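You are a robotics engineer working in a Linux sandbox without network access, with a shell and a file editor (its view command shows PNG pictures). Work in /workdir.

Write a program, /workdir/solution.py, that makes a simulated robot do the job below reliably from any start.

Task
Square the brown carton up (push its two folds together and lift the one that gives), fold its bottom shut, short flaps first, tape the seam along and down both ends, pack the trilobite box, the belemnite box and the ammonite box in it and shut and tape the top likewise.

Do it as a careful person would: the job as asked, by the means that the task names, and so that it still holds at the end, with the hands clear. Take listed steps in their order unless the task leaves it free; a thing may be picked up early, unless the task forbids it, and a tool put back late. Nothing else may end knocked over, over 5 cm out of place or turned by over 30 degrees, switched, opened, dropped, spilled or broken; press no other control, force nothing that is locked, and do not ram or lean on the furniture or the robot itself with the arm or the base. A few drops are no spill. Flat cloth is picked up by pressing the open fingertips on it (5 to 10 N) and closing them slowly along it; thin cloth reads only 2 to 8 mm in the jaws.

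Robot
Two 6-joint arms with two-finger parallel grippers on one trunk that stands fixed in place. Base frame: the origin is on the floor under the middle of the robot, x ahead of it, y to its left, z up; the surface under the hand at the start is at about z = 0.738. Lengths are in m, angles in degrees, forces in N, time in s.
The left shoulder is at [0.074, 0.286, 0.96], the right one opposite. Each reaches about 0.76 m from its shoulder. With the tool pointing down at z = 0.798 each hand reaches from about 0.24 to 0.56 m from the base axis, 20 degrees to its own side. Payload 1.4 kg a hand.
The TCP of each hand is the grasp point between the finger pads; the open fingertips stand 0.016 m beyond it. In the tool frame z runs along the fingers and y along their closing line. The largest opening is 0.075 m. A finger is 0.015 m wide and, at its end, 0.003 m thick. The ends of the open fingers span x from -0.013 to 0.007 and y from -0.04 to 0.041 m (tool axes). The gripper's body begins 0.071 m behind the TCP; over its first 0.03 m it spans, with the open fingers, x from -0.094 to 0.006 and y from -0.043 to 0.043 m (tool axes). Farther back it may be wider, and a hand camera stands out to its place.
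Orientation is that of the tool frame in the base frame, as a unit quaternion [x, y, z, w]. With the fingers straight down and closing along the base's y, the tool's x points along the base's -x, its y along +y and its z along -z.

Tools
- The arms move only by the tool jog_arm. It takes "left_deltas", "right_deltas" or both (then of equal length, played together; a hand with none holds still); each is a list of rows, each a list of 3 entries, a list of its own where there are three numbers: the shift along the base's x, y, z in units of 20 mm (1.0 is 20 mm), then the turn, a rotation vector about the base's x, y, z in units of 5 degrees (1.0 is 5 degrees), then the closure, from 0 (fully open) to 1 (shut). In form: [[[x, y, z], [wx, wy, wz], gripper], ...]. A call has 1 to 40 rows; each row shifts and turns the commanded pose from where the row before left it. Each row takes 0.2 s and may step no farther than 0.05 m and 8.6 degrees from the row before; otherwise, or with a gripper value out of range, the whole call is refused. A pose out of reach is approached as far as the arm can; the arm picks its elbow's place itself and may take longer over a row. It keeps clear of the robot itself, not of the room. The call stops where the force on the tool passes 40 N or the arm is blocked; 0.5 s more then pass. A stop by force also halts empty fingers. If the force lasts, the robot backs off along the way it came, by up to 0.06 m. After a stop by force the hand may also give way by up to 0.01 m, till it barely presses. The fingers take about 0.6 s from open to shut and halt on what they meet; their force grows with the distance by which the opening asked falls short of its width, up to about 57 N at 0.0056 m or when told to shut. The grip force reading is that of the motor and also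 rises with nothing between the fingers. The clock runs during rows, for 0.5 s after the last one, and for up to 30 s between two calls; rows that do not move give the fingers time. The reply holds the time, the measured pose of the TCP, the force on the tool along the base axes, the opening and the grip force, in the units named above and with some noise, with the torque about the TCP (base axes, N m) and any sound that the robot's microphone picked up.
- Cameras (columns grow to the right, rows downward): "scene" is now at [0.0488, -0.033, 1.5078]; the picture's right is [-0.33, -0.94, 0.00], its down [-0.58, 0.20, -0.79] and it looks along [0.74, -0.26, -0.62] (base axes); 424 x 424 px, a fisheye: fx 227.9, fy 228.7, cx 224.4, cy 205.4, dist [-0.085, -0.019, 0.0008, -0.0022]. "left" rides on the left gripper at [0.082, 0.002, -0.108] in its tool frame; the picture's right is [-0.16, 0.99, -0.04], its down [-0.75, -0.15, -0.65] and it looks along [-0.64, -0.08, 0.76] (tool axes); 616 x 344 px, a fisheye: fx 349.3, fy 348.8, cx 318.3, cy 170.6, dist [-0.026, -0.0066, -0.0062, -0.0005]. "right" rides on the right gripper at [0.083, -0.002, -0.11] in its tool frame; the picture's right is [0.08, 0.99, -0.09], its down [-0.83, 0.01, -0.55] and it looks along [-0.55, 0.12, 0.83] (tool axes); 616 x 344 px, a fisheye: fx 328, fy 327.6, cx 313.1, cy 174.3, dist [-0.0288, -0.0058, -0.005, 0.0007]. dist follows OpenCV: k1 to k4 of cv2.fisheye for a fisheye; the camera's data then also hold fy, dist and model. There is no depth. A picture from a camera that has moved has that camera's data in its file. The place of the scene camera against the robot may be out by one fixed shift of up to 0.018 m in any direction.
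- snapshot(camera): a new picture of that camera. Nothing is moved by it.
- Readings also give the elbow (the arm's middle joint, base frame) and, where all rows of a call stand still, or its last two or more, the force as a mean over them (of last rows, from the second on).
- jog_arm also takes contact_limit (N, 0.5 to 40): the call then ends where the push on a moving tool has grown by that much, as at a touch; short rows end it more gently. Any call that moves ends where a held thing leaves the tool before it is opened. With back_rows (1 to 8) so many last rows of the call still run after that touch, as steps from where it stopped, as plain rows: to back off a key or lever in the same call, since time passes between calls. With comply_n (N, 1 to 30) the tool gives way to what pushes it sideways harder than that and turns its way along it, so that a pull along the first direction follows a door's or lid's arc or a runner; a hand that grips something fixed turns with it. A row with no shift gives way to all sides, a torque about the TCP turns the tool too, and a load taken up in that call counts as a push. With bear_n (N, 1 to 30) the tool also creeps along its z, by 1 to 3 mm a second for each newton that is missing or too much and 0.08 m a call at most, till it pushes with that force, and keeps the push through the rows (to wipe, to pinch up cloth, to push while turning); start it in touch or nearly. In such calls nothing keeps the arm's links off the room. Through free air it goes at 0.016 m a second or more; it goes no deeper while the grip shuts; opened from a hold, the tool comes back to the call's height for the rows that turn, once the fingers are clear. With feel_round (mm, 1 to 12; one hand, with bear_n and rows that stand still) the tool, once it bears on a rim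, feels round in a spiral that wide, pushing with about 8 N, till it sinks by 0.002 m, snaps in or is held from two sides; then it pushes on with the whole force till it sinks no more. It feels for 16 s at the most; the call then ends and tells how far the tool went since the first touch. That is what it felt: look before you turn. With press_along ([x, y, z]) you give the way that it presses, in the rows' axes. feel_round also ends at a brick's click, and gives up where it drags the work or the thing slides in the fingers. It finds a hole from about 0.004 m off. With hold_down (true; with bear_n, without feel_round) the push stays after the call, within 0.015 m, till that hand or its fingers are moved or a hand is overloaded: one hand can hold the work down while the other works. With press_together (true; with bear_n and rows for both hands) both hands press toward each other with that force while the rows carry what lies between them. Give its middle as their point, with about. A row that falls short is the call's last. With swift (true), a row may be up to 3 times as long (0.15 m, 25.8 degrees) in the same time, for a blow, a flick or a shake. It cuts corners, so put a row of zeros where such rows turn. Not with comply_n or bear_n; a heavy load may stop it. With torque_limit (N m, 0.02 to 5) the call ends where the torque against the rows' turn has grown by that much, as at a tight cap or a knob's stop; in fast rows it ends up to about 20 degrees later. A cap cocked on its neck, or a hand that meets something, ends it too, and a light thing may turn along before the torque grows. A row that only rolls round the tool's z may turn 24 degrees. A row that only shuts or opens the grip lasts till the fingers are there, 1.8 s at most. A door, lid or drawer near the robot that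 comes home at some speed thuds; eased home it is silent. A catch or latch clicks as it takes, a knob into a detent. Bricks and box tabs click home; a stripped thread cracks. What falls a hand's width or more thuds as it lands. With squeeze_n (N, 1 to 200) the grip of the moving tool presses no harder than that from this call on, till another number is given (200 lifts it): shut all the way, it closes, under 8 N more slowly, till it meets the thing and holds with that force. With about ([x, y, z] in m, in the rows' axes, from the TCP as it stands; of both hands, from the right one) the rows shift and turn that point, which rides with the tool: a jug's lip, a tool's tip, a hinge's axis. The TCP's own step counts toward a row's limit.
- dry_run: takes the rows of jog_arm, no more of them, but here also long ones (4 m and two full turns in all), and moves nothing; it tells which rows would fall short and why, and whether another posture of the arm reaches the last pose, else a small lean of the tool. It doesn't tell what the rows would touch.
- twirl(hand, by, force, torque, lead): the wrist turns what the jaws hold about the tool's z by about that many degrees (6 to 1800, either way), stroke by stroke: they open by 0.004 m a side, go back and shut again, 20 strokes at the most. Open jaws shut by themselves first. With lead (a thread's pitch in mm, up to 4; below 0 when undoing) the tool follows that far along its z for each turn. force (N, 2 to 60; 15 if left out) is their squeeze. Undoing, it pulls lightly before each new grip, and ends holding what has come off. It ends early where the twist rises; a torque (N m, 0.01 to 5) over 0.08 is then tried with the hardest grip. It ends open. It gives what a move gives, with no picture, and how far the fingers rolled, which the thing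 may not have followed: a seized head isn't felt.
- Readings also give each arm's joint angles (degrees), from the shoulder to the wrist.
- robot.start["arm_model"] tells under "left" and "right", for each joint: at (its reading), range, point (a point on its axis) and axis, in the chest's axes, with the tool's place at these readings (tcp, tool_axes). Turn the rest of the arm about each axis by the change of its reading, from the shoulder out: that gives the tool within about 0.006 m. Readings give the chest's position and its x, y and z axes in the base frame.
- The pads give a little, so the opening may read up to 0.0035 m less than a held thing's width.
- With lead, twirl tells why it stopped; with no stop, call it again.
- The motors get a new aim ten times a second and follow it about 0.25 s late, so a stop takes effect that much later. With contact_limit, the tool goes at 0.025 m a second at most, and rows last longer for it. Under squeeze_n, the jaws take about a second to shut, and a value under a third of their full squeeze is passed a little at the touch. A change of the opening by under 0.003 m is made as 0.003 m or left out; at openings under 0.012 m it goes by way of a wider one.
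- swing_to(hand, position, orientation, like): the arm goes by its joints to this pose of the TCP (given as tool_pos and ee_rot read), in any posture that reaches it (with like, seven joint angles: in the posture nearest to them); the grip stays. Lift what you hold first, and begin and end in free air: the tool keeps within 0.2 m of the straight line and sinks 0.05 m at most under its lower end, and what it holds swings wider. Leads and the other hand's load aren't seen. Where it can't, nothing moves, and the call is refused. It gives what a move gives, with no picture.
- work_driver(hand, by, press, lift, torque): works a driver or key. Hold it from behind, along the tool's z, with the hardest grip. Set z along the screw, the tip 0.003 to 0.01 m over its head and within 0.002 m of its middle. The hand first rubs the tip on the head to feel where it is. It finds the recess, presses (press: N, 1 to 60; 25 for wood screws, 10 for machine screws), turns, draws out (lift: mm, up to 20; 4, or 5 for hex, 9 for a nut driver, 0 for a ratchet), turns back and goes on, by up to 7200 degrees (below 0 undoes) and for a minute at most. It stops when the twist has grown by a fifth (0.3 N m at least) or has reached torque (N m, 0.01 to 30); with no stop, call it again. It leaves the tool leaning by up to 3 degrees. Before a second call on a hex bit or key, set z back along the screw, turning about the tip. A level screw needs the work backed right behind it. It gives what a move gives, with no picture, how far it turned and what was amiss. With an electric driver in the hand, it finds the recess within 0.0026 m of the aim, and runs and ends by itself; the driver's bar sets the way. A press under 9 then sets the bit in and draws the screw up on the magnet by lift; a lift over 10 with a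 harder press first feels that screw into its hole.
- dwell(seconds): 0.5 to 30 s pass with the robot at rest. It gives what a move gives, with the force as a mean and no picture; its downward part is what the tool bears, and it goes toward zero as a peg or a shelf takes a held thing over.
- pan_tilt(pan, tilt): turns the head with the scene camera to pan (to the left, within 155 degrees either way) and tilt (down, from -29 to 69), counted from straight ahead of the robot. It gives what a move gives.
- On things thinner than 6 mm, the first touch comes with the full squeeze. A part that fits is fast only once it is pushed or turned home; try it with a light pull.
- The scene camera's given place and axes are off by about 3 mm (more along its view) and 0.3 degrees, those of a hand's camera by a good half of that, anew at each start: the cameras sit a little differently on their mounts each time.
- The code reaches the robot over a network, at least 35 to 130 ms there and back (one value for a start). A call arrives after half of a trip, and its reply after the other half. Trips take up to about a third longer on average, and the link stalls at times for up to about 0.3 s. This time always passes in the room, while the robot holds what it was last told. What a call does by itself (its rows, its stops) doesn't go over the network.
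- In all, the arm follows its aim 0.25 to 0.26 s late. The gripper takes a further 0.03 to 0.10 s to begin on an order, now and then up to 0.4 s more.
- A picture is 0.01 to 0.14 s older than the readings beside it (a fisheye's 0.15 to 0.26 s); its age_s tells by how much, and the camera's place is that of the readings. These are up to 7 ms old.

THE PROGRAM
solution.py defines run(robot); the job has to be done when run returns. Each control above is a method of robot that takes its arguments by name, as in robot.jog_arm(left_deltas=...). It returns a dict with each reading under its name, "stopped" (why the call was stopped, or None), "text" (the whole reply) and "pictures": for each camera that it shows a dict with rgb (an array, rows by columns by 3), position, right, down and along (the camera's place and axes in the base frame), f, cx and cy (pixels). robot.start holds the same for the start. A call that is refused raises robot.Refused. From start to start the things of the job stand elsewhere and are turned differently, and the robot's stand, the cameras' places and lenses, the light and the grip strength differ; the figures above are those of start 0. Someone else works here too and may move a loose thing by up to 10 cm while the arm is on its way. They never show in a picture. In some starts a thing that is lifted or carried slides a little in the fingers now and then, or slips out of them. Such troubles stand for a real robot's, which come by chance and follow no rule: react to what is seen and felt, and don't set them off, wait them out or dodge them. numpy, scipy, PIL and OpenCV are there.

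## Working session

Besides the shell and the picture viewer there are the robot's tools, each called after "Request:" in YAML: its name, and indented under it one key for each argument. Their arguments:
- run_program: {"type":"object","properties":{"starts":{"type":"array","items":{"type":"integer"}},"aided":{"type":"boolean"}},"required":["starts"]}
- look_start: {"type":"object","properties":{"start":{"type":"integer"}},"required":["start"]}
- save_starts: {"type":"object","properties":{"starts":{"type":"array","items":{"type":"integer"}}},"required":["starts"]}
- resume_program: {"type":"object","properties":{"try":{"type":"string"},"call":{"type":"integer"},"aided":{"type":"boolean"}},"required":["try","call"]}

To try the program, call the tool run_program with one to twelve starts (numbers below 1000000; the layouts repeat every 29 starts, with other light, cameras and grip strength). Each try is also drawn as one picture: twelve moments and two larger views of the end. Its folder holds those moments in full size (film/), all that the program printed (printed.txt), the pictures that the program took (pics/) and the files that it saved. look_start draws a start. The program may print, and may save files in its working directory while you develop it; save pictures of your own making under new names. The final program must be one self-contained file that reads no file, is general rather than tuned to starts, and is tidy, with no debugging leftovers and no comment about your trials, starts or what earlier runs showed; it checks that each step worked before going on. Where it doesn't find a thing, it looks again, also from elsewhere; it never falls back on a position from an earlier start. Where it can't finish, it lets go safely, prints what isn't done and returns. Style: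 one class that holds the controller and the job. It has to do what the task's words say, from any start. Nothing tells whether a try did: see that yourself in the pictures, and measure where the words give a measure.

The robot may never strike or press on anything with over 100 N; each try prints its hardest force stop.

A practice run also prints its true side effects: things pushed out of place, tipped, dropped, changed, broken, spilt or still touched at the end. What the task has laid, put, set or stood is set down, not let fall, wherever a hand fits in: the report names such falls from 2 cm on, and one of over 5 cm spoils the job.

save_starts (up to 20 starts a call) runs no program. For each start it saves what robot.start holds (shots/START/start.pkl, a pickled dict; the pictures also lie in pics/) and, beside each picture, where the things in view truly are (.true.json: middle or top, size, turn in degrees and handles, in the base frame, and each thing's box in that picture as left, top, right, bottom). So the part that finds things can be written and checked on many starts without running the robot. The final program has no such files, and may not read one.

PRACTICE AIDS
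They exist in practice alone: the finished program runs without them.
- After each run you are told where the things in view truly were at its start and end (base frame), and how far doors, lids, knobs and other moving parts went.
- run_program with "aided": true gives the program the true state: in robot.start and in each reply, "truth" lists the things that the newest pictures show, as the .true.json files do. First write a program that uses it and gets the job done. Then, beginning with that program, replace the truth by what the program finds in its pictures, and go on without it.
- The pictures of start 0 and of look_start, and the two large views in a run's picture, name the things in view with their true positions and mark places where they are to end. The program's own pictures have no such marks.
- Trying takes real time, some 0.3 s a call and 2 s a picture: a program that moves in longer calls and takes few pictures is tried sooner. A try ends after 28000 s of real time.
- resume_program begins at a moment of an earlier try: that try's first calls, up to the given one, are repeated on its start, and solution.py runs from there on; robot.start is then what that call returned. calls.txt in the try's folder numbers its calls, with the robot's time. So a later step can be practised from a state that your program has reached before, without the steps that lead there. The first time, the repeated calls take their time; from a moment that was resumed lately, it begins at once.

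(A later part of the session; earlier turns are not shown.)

```bash
cd /workdir; cat src/o_carton.py
```

```text
    # ------------------------------------------------------------------ the carton between two fingertips

    def contact(self, hand, place, half, gap=0.0):
        """Where a fingertip is at this gap from the card, and the way it presses."""
        way = -Z if self.grasp == "flat" else SIDE[hand] * frame(place)[1][:, 1]
        return at(place, -SIDE[hand] * half * Y) - gap * way, way

    def hug(self, half, *stops, trims=None, step=0.02, turn=6.0):
        """Lead both fingertips through stops: the place between them, the hands' axes, their gap to the card, their force."""
        paths = {hand: [] for hand in SIDE}
        for place, axes, gap, force in stops:
            for hand, path in paths.items():
                p, way = self.contact(hand, place, half, gap)
                path.append((p + (trims[hand] * Z if trims else 0), axes[hand], force * way))
        return self.sweep(paths, step=step, turn=turn)

    def flank(self, half, place, axes, gap=0.04):
        """Bring the shut fingertips near the card and look; return by how much the carton's place differs."""
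        before, self.closure = self.carton, {hand: 1.0 for hand in SIDE}
        above = 0.025 * Z * (self.grasp != "flat")
        self.travel({hand: (self.contact(hand, place, half, gap)[0] + above, axes[hand]) for hand in SIDE})
        self.track()
        return self.carton - before

    def feel_table(self):
        """Touch the felt with both fingertips, to learn their heights."""
        stops = {}
        for hand in SIDE:
            p, axes = self.aimed(hand, TIP)
            low = np.r_[p[:2], self.table + np.abs(axes[2, :2]) @ [0.006, 0.003]]
            stops[hand] = [(low + 0.006 * Z, axes), (low - 0.002 * Z, axes, -3 * Z)]
        self.sweep(stops, step=0.006)
        for hand in SIDE:
            self.shift[hand] = self.shift[hand] - np.clip(self.miss(hand)[2] - 0.001, -0.008, 0.008) * Z
        self.sweep({hand: own[:1] for hand, own in stops.items()})

    def plan_shove(self, goal):
        """Half the width, and the places and hands' axes on the way, of the squeeze that takes the carton nearest to a goal."""
        way, (*size, height, _) = goal - self.carton, HUGS[self.grasp]
        t = np.linspace(0, 1, int(max(abs(way[3]) / 10, np.linalg.norm(way[:2]) / 0.025)) + 2)[:, None]
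        x, y, _ = np.abs([centre + (CORNERS * half) @ own.T for centre, own, half in self.shape]).max((0, 1))
        outline = np.vstack([border(x, y, 0.008), CORNERS[1::2] * [x, y, 0.008]])
        places = max((self.carton + way * np.minimum(t * [k, k, 1, j], 1) for k, j in ((1, 1), (2.5, 1), (1, 2.5))),
                     key=lambda own: np.minimum(self.room(own, outline, "carton")[0], 0.02).sum())
        best = None
        for quarter in range(4):
            first, half = wrap(self.carton[3] + 90 * quarter), size[1 - quarter % 2]
            own = places + [0, 0, height, first - self.carton[3]]
            own = own[np.cumprod(np.abs(own[:, 3] - 10) < 66) > 0]
            if len(own) < 2:
                continue
            axes, eases = {}, {}
            for hand, side in SIDE.items():
                twist = own[:, 3:] + SQUEEZES[:, 0] - SQUEEZES[:, 4] * (own[:, 3:] - first)
                axes[hand], eases[hand] = squeeze_axes(side, twist, *SQUEEZES[:, 1:4].T), np.ones(twist.shape)
                if self.grasp == "flat":
                    eases[hand][axes[hand][..., 2, 2] > -0.77] = -1
                for i, place in enumerate(own):
                    alive = eases[hand][i] > -0.1
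                    eases[hand][i:, alive] = np.minimum(eases[hand][i, alive], self.ease(
                        hand, self.contact(hand, place, half, 0.003)[0], axes[hand][i, alive], carton=placed(places[i], self.shape)))
            both = np.min([ease.max(1) for ease in eases.values()], 0)
            scores = t[:len(own), 0] * (1 + abs(way[3]) / 90) + 0.5 * both - 6 * lack(both, 0.2)
            last = scores[1:].argmax() + 1
            if best is None or scores[last] > best[0]:
                picks = {hand: np.argmax(np.minimum(eases[hand][last], 0.6) - np.abs(SQUEEZES[:, 1]) / 400
                                         + (axes[hand][0] * self.aim[hand][1]).sum((1, 2)) / 20) for hand in SIDE}
                best = scores[last], both[last], half, [(own[i], {hand: axes[hand][i, picks[hand]] for hand in SIDE}) for i in range(last + 1)]
        if best is None or best[1] < -0.1:
            raise Trouble("the carton is out of reach")
        return best[1:]

    def shove(self, goal, within=0.02):
        """Move and turn the carton on the table until it is at a place."""
        for _ in range(9):
            if apart(goal - self.carton) < within:
                return
            _, half, stops = self.plan_shove(goal)
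            end = self.carton + stops[-1][0] - stops[0][0]
            error = self.flank(half, *stops[0])
            if apart(error) < 0.03:
                stops = [(place + error * share, axes) for (place, axes), share in zip(stops, np.linspace(1, 0, len(stops)))]
                force = HUGS[self.grasp][3]
                self.hug(half, (*stops[0], 0.012, 0), (*stops[0], 0, 0), (*stops[0], 0, force), step=0.01)
                self.hug(half, *[(*stop, 0, force) for stop in stops + stops[-1:] * 2], (*stops[-1], 0, 0), (*stops[-1], 0.015, 0))
                self.set_carton(end)
                self.track()
        raise Trouble("the carton can't be brought into place")

    def choose_spot(self):
        """The place for the standing carton: near the ideal, with room to turn it and to swing it over."""
        places = self.places(0.01, [0])
        places[:, 3] = IDEAL[3]
        things, felt = self.room(places, np.vstack([ring(0.01 * Z, 0.125, 24), ring(0.01 * Z, 0.05), ring(0.12 * Z, 0.17, 16)]), "carton", "gun")
        return least(places, np.linalg.norm((places - IDEAL)[:, :2] * [1.3, 1], axis=1) + 4 * lack(things, 0.04) + 8 * lack(things, 0.02)
                     + 4 * lack(felt, 0.01))

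    def square_up(self):
        """Push the flat carton's folds together, lift the right one and bend it past square, so that it stays square."""
        places = self.places(0.01, range(-25, 11, 5), self.spot, 0.2)
        things, felt = self.room(places, np.vstack([border(TUBE, 0.17, 0.008, 9), CORNERS[1::2] * [TUBE, 0.17, 0.008],
                                                    grid([-0.04, 0.04], [0.2], [0.008])]), "carton", "gun")
        goal = least(places, np.linalg.norm(places[:, :2] - at(self.spot, 0.01, -0.04, 0)[:2], axis=1) + np.abs(places[:, 3] + 15) / 400
                     + 5 * lack(things, 0.025) + 4 * lack(felt, -0.03))
        self.park_gun(goal)
        for height in (0.0092, 0.0085, 0.01, 0.0075, 0.011, 0.006, 0.0125) * 2:
            self.grasp = "flat"
            self.shove(goal, 0.025)
            self.grasp = "lying"
            if self.prise(height):
                return self.overbend()
        raise Trouble("the carton doesn't open")

    def prise(self, height):
        """Open the flat carton half way, with a fingertip at this height on its right fold; False if it stays flat."""
        place, half = self.carton, (LONG + SHORT) / 2
        axes = {hand: self.stance(hand, at(place, grid([0], -side * (half + np.array([0.002, 0.011])), [0.006])),
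                                  squeeze_axes(side, place[3], 0, 31 - 4 * side), touch=("table", "carton", "board"))[0]
                for hand, side in SIDE.items()}
        if apart(self.flank(half, place, axes, 0.011)) > 0.006:
            return False
        self.feel_table()
        trims = {"left": 0.001, "right": height - 0.0005}
        for _ in range(4):
            self.hug(half, (place, axes, 0.009, 0), (place, axes, 0.009, 0), (place, axes, 0, 3), trims=trims, step=0.004)
            left, right = (self.pose(hand, TIP)[0][2] - self.table for hand in SIDE)
            shut = self.span()
            held = abs(shut - 2 * half) < 0.01 and left < 0.008 and right < height + 0.0035
            self.note(shut, left, right)
            if not held or abs(right - height) < 0.0016:
                break
            trims["right"] -= 0.6 * np.clip(right - height, -0.005, 0.005)
        if held:
            trims = {"left": -0.002, "right": trims["right"] - 0.008}
            self.set_carton(np.r_[at(place, 0, SHORT / 2, 0), place[3]], lying_carton(2))
            self.unfold(axes, trims, (6, 12), (10, 14), (12, 21), (15, 19), (20, 13), (27, 10), (35, 8), (42, 7), (50, 6))
            self.note(shut - self.span())
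            if shut - self.span() > 0.018:
                self.unfold(axes, trims, *[(angle, 4) for angle in range(55, 96, 5)])
                return True
            self.unfold(axes, trims, (20, 4), (2, 3))
        self.hug(half, (place + [0, 0, 0.012, 0], axes, 0.01, 0), (place + [0, 0, 0.03, 0], axes, 0.01, 0))
        self.set_carton(place, FLAT)
        self.track()
        return False

    def span(self):
        return np.linalg.norm(self.pose("left", TIP)[0] - self.pose("right", TIP)[0])

    def unfold(self, axes, trims, *stages):
        """Follow the right fold through these angles, while pushing the folds together with these forces."""
        stops = {hand: [] for hand in SIDE}
        for angle, force in stages:
            left, _, right, _ = at(self.carton, folds(angle))
            stops["left"].append((left + trims["left"] * Z, axes["left"], force * (unit(right - left) * [1, 1, 0] - 0.08 * Z)))
            stops["right"].append((right + trims["right"] * Z, axes["right"], force * unit(left - right)))
        self.sweep(stops)

    def overbend(self):
        """With the right hand alone, bend the opened carton on as far as it goes, and let it spring back."""
        place, (_, axes), hand = self.carton, frame(self.carton), self.aim["right"][1]

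        def stop(angle, along, onward=0.0):
            wall = axes @ rot("x", -angle)
            return (at(place, folds(angle)[2]), axes @ rot("x", -0.6 * np.clip(angle - 95, 0, 35)) @ axes.T @ hand,
                    wall @ [0, along, onward])

        self.move("right", stop(95, 4, 1))
        p, own = self.aimed("left", TIP)
        self.move("left", (p + axes @ [0, 0.012, 0.006], own), (p + axes @ [0, 0.025, 0.07], own))
        self.set_carton(place, lying_carton(90))
        self.rest("left")
        self.move("right", *[stop(angle, 4, 0.6) for angle in range(100, 131, 5)], *[stop(angle, 2.4, 1.4) for angle in (135, 140, 143, 146, 146)])
        self.move("right", stop(146, 3.5, 2.5))
        self.call("dwell", seconds=15)
        self.move("right", *[stop(angle, 1.5, 0.6) for angle in range(140, 85, -6)])
        self.nudge("right", 0.06 * Z, step=0.01)
        self.track()

    def plan_stand(self, height):
        """The hand that stands the lying carton up by its top flap, its poses from the grip on, and the carton's new place."""
        ways = grid(range(-60, 61, 10), np.arange(-0.06, 0.07, 0.02), (90, -90), (12, 20, 28))
        holds = rot("z", ways[:, 0]) @ rot("y", -90) @ rot("z", ways[:, 2]) @ DOWN
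        arms = [0.013 - height - FLAP, 0, SHORT + 1.5 * CARD] + ways[:, 1:2] * Y
        first, options = np.r_[at(self.carton, height - WALL / 2, 0, 0), self.carton[3]], []
        for turn in (0, -15, 15, -30, 30):
            goal, poses = self.spot + [0, 0, 0, turn], []
            last = np.r_[at(goal, -SHORT / 2 - CARD, 0, 0), goal[3]]
            for angle, rise in ((0, 0.005), (28, 0.005), (45, 0.02), (60, 0.02), (75, 0.02), (87, 0.016), (87, -0.007), (87, 0.045)):
                edge, axes = frame(first + (last - first) * min(angle / 75, 1))
                poses.append((edge + arms @ (axes @ rot("y", angle)).T + rise * Z, axes @ rot("y", np.maximum(angle, ways[:, 3])) @ holds))
            for hand in SIDE:
                ease = np.min([self.ease(hand, poses[0][0] - back * frame(first)[1][:, 0], poses[0][1], TCP, (), opening=0.04,
                                         carton=self.obstacles["carton"][:3]) for back in (0, 0.045)]
                              + [self.ease(hand, *pose, TCP, carton=[]) for pose in poses[1:]], 0)
                score = np.minimum(ease, 0.4 + ease / 5) - np.abs(ways) @ [1 / 500, 1.5, 0, 1 / 300] - abs(turn) / 120
                options.append((score.max(), hand, [(p[score.argmax()], axes[score.argmax()]) for p, axes in poses], goal))
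        return max(options, key=lambda option: option[0])

    def stand_up(self, height):
        """Take the lying carton by its top flap and stand it on its far end."""
        lying = self.shape
        for _ in range(6):
            _, hand, poses, goal = self.plan_stand(height)
            before, (p, axes) = self.carton, poses[0]
            self.rest(MATE[hand])
            self.closure[hand] = 0.45
            self.travel({hand: (p - 0.045 * frame(before)[1][:, 0], axes)}, TCP)
            if self.track() > 0.02:
                continue
            self.move(hand, (p + (self.carton - before)[:3], axes), point=TCP, step=0.012)
            self.jaws(hand, 0, squeeze_n=12)
            self.move(hand, poses[1], point=TCP, step=0.012, turn=3)
            self.peek()
            held = 0.0015 < self.width(hand) and self.move(hand, *poses[2:-1], point=TCP, step=0.009, turn=3, squeeze_n=30)
            self.jaws(hand, 0.03)
            self.nudge(hand, 0.052 * Z if held else -0.03 * frame(before)[1][:, 0], step=0.015)
            standing = standing_carton(height, [0] * 4)
            self.set_carton(goal, standing)
            self.rest(hand)
            if self.recognise((before, lying), (goal, standing)):
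                self.grasp = "tube" if height == UPENDED else "upright"
                return
        raise Trouble("the carton can't be stood up")

    def lay_down(self):
        """Tip the upended carton over between two fingertips on its short walls, so that its open end faces the robot."""
        half, upended = LONG / 2 + CARD, self.shape
        arc = np.array([[-0.025, 0.11, 0], [-0.045, 0.14, 15], [-0.06, 0.157, 40], [-0.025, 0.146, 40], [0.01, 0.13, 40], [0.045, 0.097, 40]])
        options = grid(range(-70, -9, 15), range(-20, 41, 15), (30, 40, 52), (-30, 0, 30))
        for _ in range(5):
            self.shove(self.spot, 0.03)
            places, holds = np.array([np.r_[at(self.carton, x, 0, z), self.carton[3]] for x, z, _ in arc]), {}
            turns = rot("z", self.carton[3]) @ rot("y", arc[:, 2])
            for hand, side in SIDE.items():
                own = rot("y", options[:, 0]) @ squeeze_axes(side, side * options[:, 1], 0, *options[:, 2:].T)
                ease = np.min([self.ease(hand, self.contact(hand, place, half, 0.002)[0], turn @ own,
                                         carton=placed(place, [(TCP, np.eye(3), np.array([0.13, half, 0.11]))]))
                               for place, turn in zip(places, turns)], 0)
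                holds[hand] = least(own, np.abs(options - [-55, 20, 40, 0]).sum(1) / 400 - np.minimum(ease, 0.7))
                self.note(hand, ease.max())
            stances = [{hand: turn @ holds[hand] for hand in SIDE} for turn in turns]
            error = self.flank(half, places[0], stances[0])
            if apart(error) > 0.03:
                continue
            stops = list(zip(places + error, stances))
            self.hug(half, (*stops[0], 0.015, 0), (*stops[0], 0, 0), (*stops[0], 0, 9), step=0.01)
            self.hug(half, *[(*stop, 0, 9) for stop in stops[1:3]], step=0.009, turn=4)
            self.peek()
            self.hug(half, *[(*stop, 0, 9) for stop in stops[3:]], (*stops[-1], 0, 0), (*stops[-1], 0.025, 0), step=0.009)
            lying = np.r_[at(self.carton, 0.05, 0, 0), self.carton[3]], lying_carton(90, UPRIGHT)
            before = self.carton
            self.set_carton(*lying)
            self.rest(*SIDE)
            if self.recognise((before, upended), lying):
                return
        raise Trouble("the carton can't be tipped over")
```

```bash
cd /workdir; cat src/p_tape.py src/q_pack.py
```

```text
    # ------------------------------------------------------------------ flaps

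    def plan_fold(self, height, face, flaps, hands, inward, offsets):
        """The hand, its axes, the point of its fingers' flank and the offset along the edge with which to press a flap down."""
        normal, options = frame(self.carton)[1] @ FACES[face], []
        wanted = -np.cos(np.radians(inward)) * Z - np.sin(np.radians(inward)) * normal
        panels = placed(self.carton, standing_carton(height, flaps))
        del panels[list(FACES).index(face)]
        for hand in hands:
            for outward, point in FLANKS:
                off = np.degrees(np.arccos(np.clip(STANCES @ outward @ wanted, -1, 1)))
                fair = (off < 22) & (np.abs(STANCES @ unit(CORNER - point) @ normal) > 0.55)
                for offset in offsets:
                    ease = np.min([self.ease(hand, at(self.carton, flap_point(height, face, angle, FLAP, 0.003) + offset * Y), STANCES[fair],
                                             point, other=angle < 50 and self.aim[MATE[hand]], carton=panels) for angle in (0, 40, 80)], 0)
                    score = ease - 3 * lack(ease, 0.15) - off[fair] / 40 + (STANCES[fair] * self.aim[hand][1]).sum((1, 2)) / 30
                    options.append((score.max(), ease[score.argmax()], hand, STANCES[fair][score.argmax()], point, offset * Y))
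        return max(options, key=lambda option: option[0])[1:]

    def reach_flap(self, height, face, flaps, *how):
        """Bring a flank of the fingers onto a flap's edge; return the hand, its axes, that point and its offset."""
        self.set_carton(self.carton, standing_carton(height, flaps))
        for _ in range(3):
            _, hand, axes, point, offset = self.plan_fold(height, face, flaps, *how)
            edge = flap_point(height, face, 0, FLAP, 0.006) + offset
            self.closure[hand] = 1.0
            self.travel({hand: (at(self.carton, edge + 0.03 * Z), axes)}, point)
            if face == "far" or self.track() < 0.015:
                break
        self.move(hand, (at(self.carton, edge + 0.008 * Z), axes), point=point, step=0.012)
        return hand, axes, point, offset

    def bend(self, height, face, hold, angles, force, radius=FLAP, inward=0.0):
        """Stops that follow a flap through these angles while pressing down on it."""
        push = -force * Z - inward * frame(self.carton)[1] @ FACES[face]
        return [(at(self.carton, flap_point(height, face, angle, radius, CARD) + hold[3]), hold[1], push) for angle in angles]

    def crease_short(self, height, face, flaps):
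        """Bend a short flap in past level; it springs back half way."""
        hand, axes, point, _ = hold = self.reach_flap(height, face, flaps, ["right"], 25, [0])
        self.move(hand, *self.bend(height, face, hold, (8, 15, 22), 9, inward=1.5),
                  *[self.bend(height, face, hold, [angle], 4.3 / np.sin(np.radians(angle)))[0] for angle in range(30, 66, 7)], point=point)
        arm = (self.aimed(hand, CORNER)[0] - at(self.carton, flap_point(height, face, 0, 0))) @ frame(self.carton)[1]
        hold = hand, axes, CORNER, arm[0] * X
        self.move(hand, *self.bend(height, face, hold, range(73, 109, 7), 5.5, np.hypot(*arm[1:])), point=CORNER)
        p = self.aimed(hand, CORNER)[0]
        self.move(hand, *self.bend(height, face, hold, (95, 80, 65, 50), 0, np.hypot(*arm[1:])), (np.r_[p[:2], self.table + height + 0.1], axes), point=CORNER)

    def crease_long(self, height, face, flaps):
        """Bend a long flap in until it is level; it springs back half way. The right hand leaves the short flaps meanwhile."""
        how = (15, (0.04, 0.06, 0.08)) if face == "far" else (5, (0, 0.04))
        hand, axes, point, _ = hold = self.reach_flap(height, face, flaps, ["left"], *how)
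        self.move(hand, *self.bend(height, face, hold, (8, 15, 22, 30, 38), 10, inward=1.5), point=point)
        if face == "far":
            p, own = self.aimed("right", TIP)
            self.move("right", (p + 0.1 * Z, own), step=0.015)
            self.rest("right")
        self.move(hand, *self.bend(height, face, hold, range(45, 91, 7), 7), point=point)
        back = self.bend(height, face, hold, range(80, 35, -10), 0)
        self.move(hand, *back, (back[-1][0] + 0.05 * Z, axes), point=point)

    def fold_flaps(self, height):
        """Fold the upper flaps in, the short ones first."""
        self.shove(self.spot, 0.025)
        self.rest("left")
        self.crease_short(height, "left", [0, 0, 0, 0])
        self.crease_short(height, "right", [60, 0, 0, 0])
        self.set_carton(self.carton, standing_carton(height, [60, 60, 0, 0]))
        self.track()
        path = at(self.carton, [flap_point(height, "left", angle, 0.052, CARD) - 0.012 * X for angle in range(58, 107, 6)])
        axes = self.stance("right", path[[0, -1]], frame(self.carton)[1] @ squeeze_axes(1, 0, -3, 32, -90), CORNER,
                           carton=self.obstacles["carton"][2:4])[0]
        self.travel({"right": (path[0] + 0.06 * Z, axes)}, CORNER)
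        self.move("right", (path[0] + 0.015 * Z, axes), *[(p, axes, -(1.4 + 0.6 * i) * Z) for i, p in enumerate(path[1:])],
                  point=CORNER, step=0.015)
        self.peek()
        self.crease_long(height, "far", [90, 90, 0, 0])
        self.crease_long(height, "near", [90, 90, 0, 45])
        self.set_carton(self.carton, standing_carton(height, [88, 88, 45, 45]))
        self.rest("left", out=10)

    # ------------------------------------------------------------------ the tape gun

    def pick_up(self, hand, name, widths, weight, centre, balls, squeeze):
        """Shut the fingers on a thing and take its weight; False if their opening doesn't fit it."""
        self.settle(hand, tries=2)
        opening, (p, axes) = self.width(hand), self.aimed(hand)
        self.jaws(hand, 0, squeeze_n=squeeze)
        if not widths[0] < self.width(hand) < widths[1]:
            self.jaws(hand, opening)
            self.nudge(hand, 0.08 * Z)
            return False
        self.load[hand], self.cargo[hand] = (weight, (centre - p) @ axes), np.c_[(balls[:, :3] - p) @ axes, balls[:, 3]]
        del self.obstacles[name]
        return True

    def let_go(self, hand, opening):
        self.load[hand], self.cargo[hand] = (0.0, TCP), ()
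        self.nudge(hand, TCP)
        self.jaws(hand, opening)

    def gun_pose(self, place, grip, above=0.0):
        return at(place, GRIPS[grip][1] + (GUN_HEIGHT + above) * Z), rot("z", place[3]) @ GRIPS[grip][0]

    def find_gun(self):
        """Look for the gun from the hand, else from the head; return how far it is from where it was thought to be."""
        place, score = self.spot_hub(self.look("right"))
        if score < 0.55:
            for out in (80, 90, 70):
                self.rest("right", out=out)
                place, score = self.spot_gun(self.look())
                if score > 0.4:
                    break
            else:
                raise Trouble("the tape gun isn't to be seen")
        moved = apart(place - self.gun)
        self.set_gun(place)
        return moved

    def take_gun(self, grip):
        for _ in range(5):
            self.closure["right"] = 0.1
            self.travel({"right": self.gun_pose(self.gun, grip, 0.09)}, TCP, pause=1)
            self.find_gun()
            if np.linalg.norm(self.gun_pose(self.gun, grip, 0.09)[0] - self.aim["right"][0]) > 0.03:
                continue
            self.move("right", self.gun_pose(self.gun, grip, 0.05), self.gun_pose(self.gun, grip), point=TCP, step=0.018)
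            middle = self.gun + [0, 0, GUN_HEIGHT, 0]
            if self.pick_up("right", "gun", (0.015, 0.03), GUN_WEIGHT, at(middle, 0.03 * X),
                            np.c_[at(middle, GUN_BALLS[:, :3]), GUN_BALLS[:, 3]], 200):
                return self.nudge("right", 0.04 * Z, step=0.012)
        raise Trouble("the tape gun can't be picked up")

    def put_gun(self, place, grip):
        self.travel({"right": self.gun_pose(place, grip, 0.04)}, TCP)
        self.move("right", self.gun_pose(place, grip), point=TCP, step=0.008)
        self.let_go("right", 0.065)
        self.nudge("right", 0.09 * Z)
        self.set_gun(place)

    def park_gun(self, flat_spot):
        """Lay the gun out of the carton's way, turned so that the hand can take it for taping."""
        places = self.places(0.02, range(10, 81, 10), self.gun, 0.25)
        things = self.room(places, GUN_BALLS[:, :3] + 0.02 * Z, "gun")[0] - 0.02
        head, handle = (self.room(places, outline)[1] for outline in (np.vstack([ring(ROLL, 0.055), GUN_BALLS[-4:, :3]]), GUN_BALLS[:4, :3]))
        busy = [box for place in (self.carton, flat_spot) for box in placed(place, FLAT + [(-0.22 * Y, np.eye(3), np.array([0.08, 0.05, 0.1]))])]
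        busy += placed(self.spot, [(-0.08 * Y, np.eye(3), np.array([0.13, 0.16, 0.1]))])
        clear = np.min([box_distance(at_all(places, GUN_BALLS[:, :3]), box) - GUN_BALLS[:, 3] for box in busy], (0, 2))
        ease = np.min([self.ease("right", at_all(places, np.array([spot + (GUN_HEIGHT + above) * Z]))[:, 0], rot("z", places[:, 3]) @ own, TCP, gun=[])
                       for own, spot in GRIPS.values() for above in (0, 0.09)], 0)
        self.parking = least(places, np.linalg.norm((places - self.gun) * [1, 1, 0, 0.001], axis=1) + lack(ease, 0.5) + 3 * lack(ease, 0.2)
                             + 8 * (lack(things, 0.02) + lack(head, 0.02) + lack(handle, -0.03)) + 4 * lack(clear, 0.02))
        self.take_gun("carrying")
        self.gun_home = self.gun
        self.put_gun(self.parking, "carrying")

    def return_gun(self):
        for _ in range(3):
            self.take_gun("carrying")
            self.put_gun(self.gun_home, "carrying")
            if self.find_gun() < 0.03:
                return
        raise Trouble("the tape gun isn't back in its place")

    def lay_strip(self, height):
        """While the left hand holds the flaps down, tape up the right end and along the seam to past its middle."""
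        self.take_gun("taping")
        own, spot = GRIPS["taping"]
        roller = (ROLLER + [-0.009, 0.003, 0] - spot) @ own

        def stop(y, z, pitch=90, push=TCP):
            return (at(self.carton, 0, y, height + z), rot("z", self.carton[3] - 90) @ rot("y", pitch) @ rot("x", 90) @ own,
                    frame(self.carton)[1] @ push)

        def roll(*stops, step=0.008):
            self.move("right", *stops, point=roller, step=step, turn=3)
            return str(self.reading.get("heard"))

        self.travel({"right": stop(-0.17, 0)[:2]}, roller)
        self.track()
        seam = at(self.carton, 0, 0.07, height + 0.004)
        axes = self.stance("left", [seam, seam + 0.055 * Z], frame(self.carton)[1] @ squeeze_axes(-1, 20, 0, 55, -90), carton=[], opening=0.066)[0]
        self.closure["left"] = 0.12
        self.travel({"left": (seam + 0.065 * Z, axes)})
        self.move("left", (seam + 0.045 * Z, axes), (seam, axes, -18 * Z), step=0.007)
        roll(stop(-0.13, -0.052), step=0.015)
        self.settle("right", point=roller, within=0.003)
        self.peek()
        wall = roll(stop(-0.116, -0.052, 90, 6.5 * Y), stop(-0.116, -0.052, 90, 6.5 * Y), stop(-0.116, 0, 90, 6.5 * Y), step=0.006)
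        roll(stop(-0.118, 0), stop(-0.118, 0.028), stop(-0.079, 0.028, 85), step=0.012)
        self.settle("right", point=roller, within=0.003)
        roll(stop(-0.079, 0.016, 85, -7 * Z), step=0.005)
        self.peek()
        top = roll(stop(0.02, 0.016, 85, Y - 7 * Z), step=0.01)
        cut = roll(stop(0.02, 0.016, 85), stop(0.02, 0.03, 85), stop(-0.03, 0.13, 85), step=0.02)
        self.move("left", (seam, axes, -2 * Z))
        shut = self.miss("left")[2] < 0.01
        self.nudge("left", 0.05 * Z)
        self.set_carton(self.carton, standing_carton(height, [90] * 4))
        self.peek("left")
        self.rest("left", out=10)
        self.put_gun(self.parking, "taping")
        return wall, top, cut, shut

    def tape(self, height):
        """Tape the seam along and down both ends, with one strip from each end."""
        self.lay_strip(height)
        self.grasp = "tray" if height == UPENDED else "upright"
        self.set_carton(self.carton - [0, 0, 0, 180])
        self.shove(self.spot)
        self.rest("left", out=10)
        self.lay_strip(height)

    # ------------------------------------------------------------------ the boxes

    def hold_ease(self, hand, lids, opening, tilt=np.eye(3), **instead):
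        """The ease of every hold on a box at each of these places."""
        turns = (tilt @ rot("z", lids[:, 3]))[:, None]
        tips = lids[:, None, :3] + (turns @ HOLD_TIPS[..., None])[..., 0]
        touch = ("table", "board", "carton", *self.boxes)
        ease = np.minimum(self.ease(hand, tips, turns @ HOLD_AXES, touch=touch, opening=opening, **instead),
                          self.margin(hand, tips + 0.07 * Z, turns @ HOLD_AXES, TIP) / 15)
        return np.minimum(ease, 0.3 + ease / 4) - np.abs(HOLDS[:, 0]) / 70 - np.abs(HOLDS[:, 3]) * 3

    def slot(self, name):
        """A box's place in the carton, and its tilt as it goes in."""
        x, y, tilt = SLOTS[name]
        axes = frame(self.carton)[1]
        return np.r_[at(self.carton, x, y, 2 * CARD + BOX_HEIGHT + abs(tilt) / 2800), self.carton[3] + 90], axes @ rot("y", tilt) @ axes.T

    def plan_box(self, name):
        """The hand and hold for a box, its place as that hand takes it, and a place on the table if it can't go straight in."""
        lids, (slot, tilt) = self.boxes[name] + grid([0], [0], [0], [0, 180]), self.slot(name)
        takes = {hand: self.hold_ease(hand, lids, 0.056, **{name: []}) for hand in SIDE}
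        puts = {hand: np.minimum(self.hold_ease(hand, slot[None], 0.05, tilt, **{name: []})[0] + 0.2,
                                 self.hold_ease(hand, slot[None] + [0, 0, 0.11, 0], 0.05, tilt, carton=[])[0]) - 9 * (HOLDS[:, 0] != 0)
                for hand in SIDE}
        options = []
        for hand in SIDE:
            ease = np.minimum(takes[hand], puts[hand])
            half_turn, hold = np.unravel_index(ease.argmax(), ease.shape)
            options.append((ease.max() + 0.15, hand, hold, lids[half_turn], None))
        if max(option[0] for option in options) < 0.3:
            places = self.places(0.035, [0], self.carton, 0.4)
            things, felt = self.room(places, 0.01 * Z[None], name)
            places = places[(things > 0.08) & (felt > 0.05) & (places[:, 0] < 0.56)]
            places = places[np.argsort(np.linalg.norm(places[:, :2] - lids[0, :2] / 2 - [0.17, -0.08], axis=1))[:30]]
            places = (places[:, None] + grid([0], [0], [BOX_HEIGHT], range(0, 360, 30))).reshape(-1, 4)
            there = {hand: self.hold_ease(hand, places, 0.062, **{name: []}) for hand in SIDE}
            onward = np.max([np.minimum(there[hand], puts[hand]).max(1) for hand in SIDE], 0).reshape(-1, 2, 6).max(1)
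            for hand in SIDE:
                ease = np.minimum(takes[hand][0], there[hand]), np.tile(onward, 2).reshape(-1, 1)
                ease = np.minimum(*ease) + sum(ease) / 20
                where, hold = np.unravel_index(ease.argmax(), ease.shape)
                options.append((ease.max(), hand, hold, lids[0], places[where]))
        return max(options, key=lambda option: option[0])

    def box_pose(self, lid, hold, above=0.0, tilt=np.eye(3)):
        turn = tilt @ rot("z", lid[3])
        return lid[:3] + turn @ HOLD_TIPS[hold] + above * Z, turn @ HOLD_AXES[hold]

    def find_box(self, name):
        """Look for a box from the head, with the arms out of the way."""
        for out in (45, 80):
            self.rest(*SIDE, out=out)
            view = self.look()
            found = self.spot_boxes(view, np.array([0.45, -0.1, self.table + BOX_HEIGHT]), 0.55, 0.0015)
            for other in set(found) & set(self.boxes):
                lid = found[other][0]
                if box_distance(lid[:3] - 0.03 * Z, self.obstacles["board"][0]) < 0:
                    lid[:3] = ground(view, project(view, lid[:3]), lid[2] + BOARD_HEIGHT)
                self.set_box(other, lid)
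            if name in found:
                return
        raise Trouble(f"the {name} box isn't to be seen")

    def take_box(self, name, hand, hold, lid):
        """Look at a box from close by and pick it up; False if that didn't work."""
        self.closure[hand] = 0.0
        self.travel({hand: self.box_pose(lid, hold, 0.07)}, pause=2)
        seen = self.spot_boxes(self.look(hand), lid[:3], 0.08, 0.0007).get(name)
        if seen is None:
            self.find_box(name)
            return False
        place = np.r_[seen[0][:3], lid[3] + wrap(seen[0][3] - lid[3], 180)]
        self.set_box(name, place)
        if apart(place - lid) > 0.02:
            return False
        self.closure[hand] = 1 - 0.066 / OPENING
        self.move(hand, self.box_pose(place, hold, 0.03))
        self.settle(hand, tries=2)
        self.move(hand, self.box_pose(place, hold), step=0.01)
        balls = np.c_[at(place, grid([-0.024, 0.024], [-0.009, 0.009], [-0.018])), [0.018] * 4]
        if not self.pick_up(hand, name, (0.04, 0.058), BOX_WEIGHT, balls[:, :3].mean(0), balls, 25):
            return False
        self.nudge(hand, 0.05 * Z, step=0.015)
        return True

    def pack(self, name):
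        """Set a box down in the carton, by way of the table if no hand can take it as it has to go in."""
        self.shove(self.spot, 0.035)
        for _ in range(8):
            _, hand, hold, lid, relay = self.plan_box(name)
            self.rest(MATE[hand])
            if not self.take_box(name, hand, hold, lid):
                continue
            if relay is not None:
                self.travel({hand: self.box_pose(relay, hold, 0.04)})
                self.move(hand, self.box_pose(relay, hold), step=0.01)
                self.let_go(hand, 0.07)
                self.nudge(hand, 0.06 * Z)
                self.set_box(name, relay)
                continue
            self.track()
            slot, tilt = self.slot(name)
            inward = frame(self.carton)[1] @ [-0.6 * SLOTS[name][0], -0.1 * SLOTS[name][1], 0]
            p, axes = self.box_pose(slot, hold, 0, tilt)
            self.travel({hand: (p + inward + 0.18 * Z, axes)})
            self.settle(hand, within=0.003, tries=2)
            self.move(hand, (p + inward / 2 + 0.1 * Z, axes), (p + 0.045 * Z, axes), step=0.02)
            self.peek(hand)
            self.move(hand, (p, axes, -Z), step=0.008)
            self.let_go(hand, self.width(hand) + 0.008)
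            self.move(hand, (p + 0.03 * tilt @ Z, axes), (p + inward / 2 + 0.1 * Z, axes), (p + inward + 0.16 * Z, axes), step=0.02)
            self.peek(hand)
            del self.boxes[name]
            return
        raise Trouble(f"the {name} box can't be packed")

    def peek(self, camera="scene"):
        pass

    def note(self, *what):
        pass

    # ------------------------------------------------------------------ the job

    def steps(self):
        return [("finding the things", self.survey),
                ("choosing a spot", lambda: setattr(self, "spot", self.choose_spot())),
                ("squaring the carton up", self.square_up),
                ("turning its bottom up", lambda: self.stand_up(UPENDED)),
                ("folding the bottom", lambda: self.fold_flaps(UPENDED)),
                ("taping the bottom", lambda: self.tape(UPENDED)),
                ("tipping the carton over", self.lay_down),
                ("standing it upright", lambda: self.stand_up(UPRIGHT)),
                *[(f"packing the {name} box", lambda name=name: self.pack(name)) for name in SPECIMENS],
                ("folding the top", lambda: self.fold_flaps(UPRIGHT)),
                ("taping the top", lambda: self.tape(UPRIGHT)),
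                ("putting the tape gun back", self.return_gun)]
```

```bash
cd /workdir; cat dev/dev3.py dev/mk2.sh dev/re dev/py dev/ed.py dev/st.py dev/lg dev/crop.py; cat dev/plan.py; sed -n '/^traced(/,$p' solution.py
```

```text
import pickle, glob, time, sys
A=np.array
def r3(v,n=3): return str(np.round(np.asarray(v,float),n).tolist()).replace('.0,',',').replace('.0]',']').replace(', ',',').replace('-0,','0,').replace('-0]','0]')
def mm(p): p=A(p,float); return r3(np.r_[p[:3]*1e3,p[3:]],0).replace(',nan','')
class Dev(Packer):
    SKIP=('robot','reading','logf','recf')
    def __init__(s,robot,run=None,n=None):
        s.n=0; s.truth={}; s.extra=''
        super().__init__(robot)
        if run: s.__dict__.update(pickle.load(open(glob.glob(f'/workdir/runs/{run}*/st/{n}.pkl')[0],'rb')))
        s.logf=open('log.txt','w'); import os; os.makedirs('st',exist_ok=True)
        for t in robot.start.get('truth') or []: s.truth[t['name']]=dict(t,n=s.n)
    def log(s,*a): print(*a,file=s.logf,flush=True)
    def peek(s,camera='scene'): s.call('snapshot',camera=camera)
    def note(s,*a): s.log('  note',*[('%.3g'%v if isinstance(v,float) else r3(v) if isinstance(v,np.ndarray) else v) for v in a])
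    def track(s,*a,**k):
        old=s.carton; r=super().track(*a,**k); s.log('  track',mm(old),'->',mm(s.carton),'q%.2f'%s.q,'true',mm(s.true_carton()) if s.truth else ''); return r
    def match(s,*a):
        r=super().match(*a); s.q=r[1]; return r
    def go(s,first=0,last=99):
        for i,(name,f) in list(enumerate(s.steps()))[first:last+1]:
            s.log('==',i,name,'call',s.n); f()
            if i!=1: s.peek()
    def force(s,h,point=None):
        q=s.joints(h); point=s.aim[h][3] if point is None else point; t0=s.torques(h,q,TCP,point)[1]
        J=np.transpose([s.torques(h,q,e,point)[1]-t0 for e in np.eye(3)])*COMPLIANCE[:,None]
        return np.linalg.lstsq(J,q-s.goal[h]-COMPLIANCE*t0,rcond=None)[0]
    def where(s):
        f=sys._getframe(2); o=[]
        while f:
            if f.f_code.co_name not in('sweep','move','nudge','<lambda>','<listcomp>','call','play','look','run','<module>','wrapped') and 'self' in f.f_locals and f.f_locals['self'] is s: o.append(f.f_code.co_name)
            f=f.f_back
        return '<'.join(o[:2])
    def call(s,name,**a):
        r=super().call(name,**a); s.n+=1
        for t in r.get('truth') or []: s.truth[t['name']]=dict(t,n=s.n)
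        if name in('snapshot','dwell'):
            st={k:v for k,v in s.__dict__.items() if k not in s.SKIP}
            if name=='snapshot':
                c=a['camera']; d=r['pictures'][c]; st['shot']=(c,d,{k:v for k,v in s.reading.items() if k not in('pictures','text','truth')},s.where())
                cv2.imwrite(f'v{s.n:03d}_{c}.png',d['rgb'][...,::-1]); s.log('  #',s.n,c,s.where(),s.change())
            pickle.dump(st,open(f'st/{s.n}.pkl','wb'))
        if name=='jog_arm':
            ex=' '.join(k[:24]+':'+str(v)[:60] for k,v in r.items() if not k.startswith(('left_','right_','chest','head','left joints','right joints')) and k not in('t','text','truth','pictures','stopped') and v and 'so far' not in k)
            s.extra=('STOP '+r['stopped'][10:110] if r['stopped'] else '')+ex
        return r
    def play(s,paths,**o):
        aims={h:p[-1] for h,p in paths.items()}; warn={}
        for h,p in paths.items():
            P,R=A([a[0] for a in p]),A([a[1] for a in p]); m=s.margin(h,P,R).min()
            if m<0: warn[h[0]+':MARGIN']=round(m)
            for k,g in s.gaps(h,P,R,max(s.width(h)*bool(s.load[h][0]),(1-s.closure[h])*.075),len(paths)==1 and s.aim[MATE[h]],('table','carton','gun')).items():
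                if g.min()<0 and (k!='carton' or 'travel' in s.where()): warn[h[0]+':'+k]=round(g.min()*1e3)
        ok=super().play(paths,**o)
        if warn: s.extra+=' NEAR '+str(warn)
        s.log(s.n,f"t{s.reading['t']:.0f}",s.where(),' | '.join(f"{h[0]} {mm(s.pose(h,a[3])[0])} e{mm(s.pose(h,a[3])[0]-a[0]-a[1]@a[3])}{' F'+r3(s.force(h),0) if np.any(a[2]) else ''} w{s.width(h)*1e3:.0f} q{r3(s.joints(h),0)}" for h,a in aims.items()),s.extra+s.change())
        return ok
    def true_carton(s):
        T=s.truth; n=max(t.get('n',0) for t in T.values()); c=T['brown carton']; F={k[13:]:A(t['centre']) for k,t in T.items() if t.get('n',0)==n and k.startswith('brown') and 'centre' in t}
        P=[(F[a]+F[b])/2 for a,b in(('','back wall'),('left wall','right wall'),*[(f'{i} {e} flap',f'{j} {e} flap') for e in('top','bottom') for i,j in(('left','right'),('front','back'))]) if a in F and b in F]
        return np.r_[P[0] if P else [np.nan]*3,[wrap(c['yaw']+90),c['tilt']] if '' in F else [np.nan]*2]
    def change(s):
        T=s.truth
        if 'brown carton' not in T: return ''
        now={'C':mm(s.true_carton()),**{''.join(w[0] for w in k.split()[2:]):'%.0f'%(t['now']+1e-3) for k,t in T.items() if 'now' in t and 'back wall' not in k and 'right wall' not in k}}
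        now.update({k.split()[-1][:3] if 'box' not in k else k[:3]:mm(np.r_[t['centre'],t.get('yaw',0),t.get('tilt',0)]) for k,t in T.items() if 'brown' not in k and 'centre' in t})
        now={k:v.replace('-0','0') for k,v in now.items()}; old=getattr(s,'shown',now); s.shown=now
        return ''.join(f' {k}={v}' for k,v in now.items() if old.get(k,v)!=v)
def traced(*names):
    def short(v):
        if isinstance(v,dict): return '{'+' '.join(f'{k[:4]}:{short(x)}' for k,x in v.items())+'}' if 'rgb' not in v else 'view'
        if isinstance(v,np.ndarray): return mm(v) if v.ndim==1 and len(v)>2 else 'z'+r3(v[:,2],2)+'x'+r3(v[:,0],2) if v.shape==(3,3) else r3(v) if v.size<3 else '..'
        if isinstance(v,(tuple,list)): return '('+' '.join(map(short,v[:6]))+')'
        return '%.3g'%v if isinstance(v,(float,np.floating)) else str(v)[:12]
    for name in names:
        def make(name):
            def wrapped(s,*a,**k):
                t=time.process_time(); r=getattr(Packer,name)(s,*a,**k); t=time.process_time()-t
                s.log('!',name,short(r),'%.1fs'%t if t>.5 else ''); return r
            return wrapped
        setattr(Dev,name,make(name))
#!/bin/bash
cd /workdir; (cat src/*.py dev/dev3.py; cat) > solution.py; python3 -c "import solution"
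#!/bin/bash
cd /workdir; sed -n '/^traced(/,$p' solution.py > /tmp/body.py && dev/mk2.sh < /tmp/body.py
#!/bin/bash
cd /workdir; PYTHONPATH=$PYTHONPATH:/workdir/dev OMP_NUM_THREADS=1 OPENBLAS_NUM_THREADS=1 python3 "$@"
def sub(f,a,b):
    f=find(f); s=open(f).read(); assert a in s,(f,a); open(f,'w').write(s.replace(a,b))
def between(f,a,b,new):
    f=find(f); s=open(f).read(); i=s.index(a); j=s.index(b,i+1) if b else len(s); open(f,'w').write(s[:i]+new+s[j:])
def find(f):
    import glob; return f if '/' in f else glob.glob(f'/workdir/src/{f}*')[0]
def add(f,new): open(find(f),'a').write(new)
import sys,glob,pickle,os; sys.path[:0]=['/workdir','/workdir/dev']
from solution import *
import solution as S
def tile(ims,cols):
    h=max(i.shape[0] for i in ims); w=max(i.shape[1] for i in ims)
    W=np.zeros((-(-len(ims)//cols)*h,cols*w,3),np.uint8)
    for k,i in enumerate(ims): W[k//cols*h:k//cols*h+i.shape[0],k%cols*w:k%cols*w+i.shape[1]]=np.clip(i,0,255)
    return W
def show(ims,cols): cv2.imwrite('/tmp/a.png',tile(ims,cols)[...,::-1])
def full(D): return D if '/' in D else sorted(glob.glob(f'/workdir/runs/{D}*'))[0]
def nums(D): return sorted(int(os.path.basename(f)[:-4]) for f in glob.glob(full(D)+'/st/*.pkl'))
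def state(D,n): return pickle.load(open(f'{full(D)}/st/{n}.pkl','rb'))
def load(D,n):
    st=state(D,n)
    class R: start=st['shot'][2]
    d=Packer(R); d.__dict__.update(st); return d
def view(d,st): d.reading=st['shot'][2]; return d.prepare(*st['shot'][:2])
#!/bin/bash
cd $(/workdir/dev/last.sh ${2:-1}); sed -E 's/ q\[[^]]*\]//g; s/ w0//g; s/sweep<//; s/ +/ /g' log.txt | grep -E "${1:-.}" | cut -c1-200; tail -n 2 printed.txt | cut -c1-300
#!/usr/bin/env python3
"""crop.py cols scale  glob:x,y,w,h ...  (hand pictures are turned by 180 first) -> /tmp/a.png"""
import sys,glob,cv2,subprocess; sys.path.insert(0,'/workdir/dev')
from viz import tile
D=subprocess.check_output('/workdir/dev/last.sh').decode().strip(); ims=[]
for a in sys.argv[3:]:
    g,b=a.split(':'); b=[float(v) for v in b.split(',')]; x,y,w,h=map(int,b[:4]); k=b[4] if len(b)>4 else float(sys.argv[2])
    for f in sorted(glob.glob(g if '/' in g else D+'/'+g)):
        im=cv2.imread(f); im=im if 'scene' in f else im[::-1,::-1]
        im=cv2.resize(im[y:y+h,x:x+w],None,fx=k,fy=k,interpolation=cv2.INTER_CUBIC if k>1 else cv2.INTER_AREA); cv2.putText(im,f.split('/')[-1][1:-4].replace('_scene',''),(2,12),0,0.45,(0,255,255)); ims.append(im)
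cv2.imwrite('/tmp/a.png',tile(ims,int(sys.argv[1])))
"""plan.py starts : whole job on a kinematic fake with a world that follows the plan"""
from fake import *
from solution import *
class W(Dev):
    def look(s,camera='scene'): return None
    def track(s): return 0
    def find_gun(s): return 0
    def miss(s,*a,**k): return np.zeros(3)
    def peek(s,*a): pass
    def width(s,h): return max(Dev.width(s,h),s.held.get(h,0),.002) if hasattr(s,'held') else .075
    def pick_up(s,h,name,w,*a): s.held[h]=np.mean(w); return Dev.pick_up(s,h,name,w,*a)
    def let_go(s,h,o): Dev.let_go(s,h,o); s.held[h]=0
    def spot_boxes(s,*a): return {k:(v,.06) for k,v in s.boxes.items()}
    def note(s,*a):
        if isinstance(a[0],str) and a[0] in SIDE: s.E.append((s.step,'over'+a[0][0],a[1]))
    def pose(s,h,point=TCP): return s.aimed(h,point) if h in s.aim else Dev.pose(s,h,point)
    def recognise(s,*g): s.set_carton(*g[-1]); return len(g)-1
    def survey(s):
        T=s.truth; s.held={}; s.table=T['brown carton']['centre'][2]-.002; P=lambda k,z=0,dy=0:np.r_[T[k]['centre'][:2],s.table+z,T[k]['yaw']+dy]
        c=P('brown carton',0,90); s.set_carton(np.r_[at(c,0,-.07,0),c[3]],FLAT); s.set_gun(P('red tape gun'))
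        for k in SPECIMENS: s.set_box(k,P(k+' box',.044))
        l=P('carton leaflet',0,90); s.obstacles.update(table=placed([0,0,s.table,0],TABLE),board=placed(P('loan board'),BOARD),leaflet=placed(np.r_[at(l,-.0965,0,0),l[3]],LEAFLET))
        edge=max(.21,min(at(s.carton,CORNERS*FLAT[0][2])[:,0].min()+.01,.29)); s.felt=np.minimum(MAP[...,0]-edge,np.linalg.norm(MAP[...,:2]-s.gun[:2]-[.15,-.22],axis=-1)-.08).astype(np.float32)
        s.rest(*SIDE)
for n,i in (('plan_shove',0),('stance',1),('plan_fold',0),('plan_box',0),('plan_stand',0)):
    def mk(n,i):
        def wrapped(s,*a,**k):
            r=getattr(Dev,n)(s,*a,**k); s.E.append((s.step,n.replace('plan_','')[:5]+(a[0][0] if n=='stance' else a[1][0] if n=='plan_fold' else r[1][0]+'R'*(r[4] is not None) if n=='plan_box' else r[1][0] if n=='plan_stand' else ''),r[i])); return r
        setattr(W,n,wrapped)
    mk(n,i)
def truth(s):
    st,T=shot(s)
    for o in range(1001,1021):
        if o%29==s: T={**shot(o)[1],**T}
    for D in glob.glob(f'/workdir/runs/*_start*/st'):
        if int(D.split('start')[1][:-3])%29==s and any(k not in T for k in('red tape gun','loan board','carton leaflet')):
            for f in glob.glob(D+'/1?.pkl')[:3]: T={**pickle.load(open(f,'rb'))['truth'],**T}
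    c=T['brown carton']['centre']; B=A([T[k+' box']['centre'][:2] for k in SPECIMENS])
    T.setdefault('red tape gun',dict(centre=[c[0]+.03,c[1]-.38],yaw=0)); T.setdefault('carton leaflet',dict(centre=[c[0]+.34,c[1]-.08],yaw=-90)); T.setdefault('loan board',dict(centre=B.mean(0),yaw=heading(np.linalg.svd(B-B.mean(0))[2][1])))
    return st,{k:dict(v,name=k) for k,v in T.items()}
if __name__=='__main__':
  for s in map(int,sys.argv[1:]):
    try: F=Fake(*truth(s))
    except KeyError: continue
    os.makedirs(f'/tmp/fake/{s}',exist_ok=True); os.chdir(f'/tmp/fake/{s}'); d=W(F); d.E=[]; t=time.process_time(); err=''
    try:
        for d.step,(name,f) in enumerate(d.steps()):
            if not any(w in name for w in os.environ.get('SKIP','').split()): d.log('==',name); f()
    except Trouble as e: err=f'{name}: {e}'
    import re; near={}
    for l in open('log.txt'):
        for k,v in re.findall(r"'(\w:[^']*)': (-\d+)",l):
            k=l.split()[2].split('<')[-1][:7]+k[:5]
            if int(v)<-6 and k!='pick_upr:gun': near[k]=min(near.get(k,0),int(v))
    print(s,mm(d.spot[[0,1]]),'t%.0f+%.0f'%(d.reading['t'],time.process_time()-t),'sh%d R%d'%(sum(e[1]=='shove' for e in d.E),sum('R' in e[1] for e in d.E)),*[f'{i}{n}{e:.2f}' for i,n,e in d.E if e<.12 and 'box' not in n or 'stand' in n and e<.15],*[f'{k}{v}' for k,v in near.items()],err,flush=True)
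traced('lay_strip','prise')
def run(robot):
    Dev(robot).go(0,5)
```

```bash
cd /workdir; ls runs | tail -5; ls runs/068*; cat dev/exp038.py; sed -n '/^def run/,$p' runs/036*/solution.py
```

```text
064_start17
065_start17
066_start17
067_start17
068_start17
calls.txt
film
film.png
log.txt
pics
printed.txt
solution.py
st
v003_scene.png
v005_left.png
v007_left.png
v009_left.png
v011_left.png
v014_right.png
v016_right.png
v018_right.png
v020_right.png
v022_scene.png
v023_scene.png
v025_right.png
v037_scene.png
v040_scene.png
v042_scene.png
v057_scene.png
v058_scene.png
v061_scene.png
v065_scene.png
v070_scene.png
v071_scene.png
v073_scene.png
v076_scene.png
v078_scene.png
v081_scene.png
v084_scene.png
v086_scene.png
v092_scene.png
v094_scene.png
v099_scene.png
v102_scene.png
v111_scene.png
v113_scene.png
v119_scene.png
v121_right.png
v128_scene.png
v135_scene.png
v142_scene.png
v147_left.png
v155_scene.png
v157_scene.png
v160_scene.png
v162_scene.png
v164_scene.png
v167_scene.png
v169_scene.png
v171_scene.png
v174_scene.png
v176_scene.png
v179_scene.png
v182_right.png
v189_scene.png
v196_scene.png
v203_scene.png
v208_left.png
v215_scene.png
def run(robot):
    d=Dev(robot,'036',99); l,r='left','right'; d.strict=False
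    c,K=d.top()
    R=K@rot('y',-3)@rot('x',32)@rot('z',-90)@DOWN; tip=A([-.012,0,.016])
    P=lambda a:flap_point(c,K,Y,a,.052,.004)[0]-.012*K[:,0]
    d.swing(r,P(58)+.09*Z,R,tip); d.move(r,(P(58)+.015*Z,R),*[(P(a),R,-(a-50)/10*Z) for a in range(64,107,6)],point=tip,step=.015); d.see('shorts','scene',r)
    h,k,R,O=plan_fold(d,c,K,3,[90,90,0,0],(l,),15,25,(.04,.06,.08),(0,38,85)); ck=FLANKS[k][1]; N=K@X
    P=lambda a:flap_point(c,K,X,a,.07,.003)[0]+O
    d.swing(h,P(0)+.045*Z+.03*Y,R,ck); d.move(h,(P(0)+.008*Z+.003*N,R),point=ck,step=.01); d.see('pre',h)
    d.move(h,*[(P(a),R,-10*Z-1.5*N) for a in (8,15,22,30,38)],point=ck); d.see(38,'scene',h)
    d.nudge(r,.1*Z,step=.015); d.nudge(r,[-.06,-.15,.02]); d.see('out')
    d.move(h,*[(P(a),R,-7*Z) for a in range(45,91,7)],point=ck); d.see(90,'scene',h)
    d.move(h,*[(P(a),R) for a in range(80,35,-10)],(P(40)+.05*Z,R),point=ck); d.see('rel')
    d.mark()
    c,K=d.top(); h,k,R,O=plan_fold(d,c,K,2,[90,90,0,45],(l,),5,25,(0,.04),(0,38,85)); ck=FLANKS[k][1]; N=K@-X
    P=lambda a:flap_point(c,K,-X,a,.07,.003)[0]+O
    d.swing(h,P(0)+.045*Z,R,ck); d.move(h,(P(0)+.008*Z+.003*N,R),point=ck,step=.01)
    d.move(h,*[(P(a),R,-10*Z-1.5*N) for a in (8,15,22,30,38)],*[(P(a),R,-7*Z) for a in range(45,91,7)],point=ck); d.see(90,'scene',h)
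    d.move(h,*[(P(a),R) for a in range(80,35,-10)],(P(40)+.05*Z,R),point=ck); d.see('rel')
    d.mark(); d.done()
def run(robot):
    d=Dev(robot,'032',75); l,r='left','right'; d.strict=False
    d.play({h:d.line(h,[(d.aimed(h,TIP)[0]+[-.1,-SIDE[h]*(.15 if h==l else .02),.12],d.aimed(h)[1])]) for h in SIDE})
    angs=[0,0,0,0]
    for i in (0,1):
        c,K=d.top(); n=(Y,-Y,-X,X)[i]; N=K@n
        h,k,R=plan_fold(d,c,K,i,angs); ck=FLANKS[k][1]
        P=lambda a:flap_point(c,K,n,a,.07,.003)[0]
        d.swing(h,P(0)+.045*Z,R,ck); d.move(h,(P(0)+.008*Z+.003*N,R),point=ck,step=.01); d.see('pre',h)
        d.move(h,*[(P(a),R,-9*Z-1.5*N) for a in (8,15,22)],point=ck); d.see(22,h)
        d.move(h,*[(P(a),R,-.3/.07/np.sin(np.radians(a))*Z) for a in range(30,66,7)],point=ck); d.see(65,h)
        tip=A([-.012,0,.016]); H=flap_point(c,K,n,0,0)[0]; rad=np.linalg.norm((d.aimed(h,tip)[0]-H)@np.stack([N,Z],1)); d.log('!rad',rad)
        d.move(h,*[(flap_point(c,K,n,a,rad,.004)[0],R,-5.5*Z) for a in range(73,109,7)],point=tip); d.see(108,h)
        d.move(h,(d.aimed(h,tip)[0]+.03*Z,R),(d.aimed(h,tip)[0]+.13*Z,R),point=tip,step=.02); d.see('rel'); angs[i]=90
    d.mark(); d.done()
```

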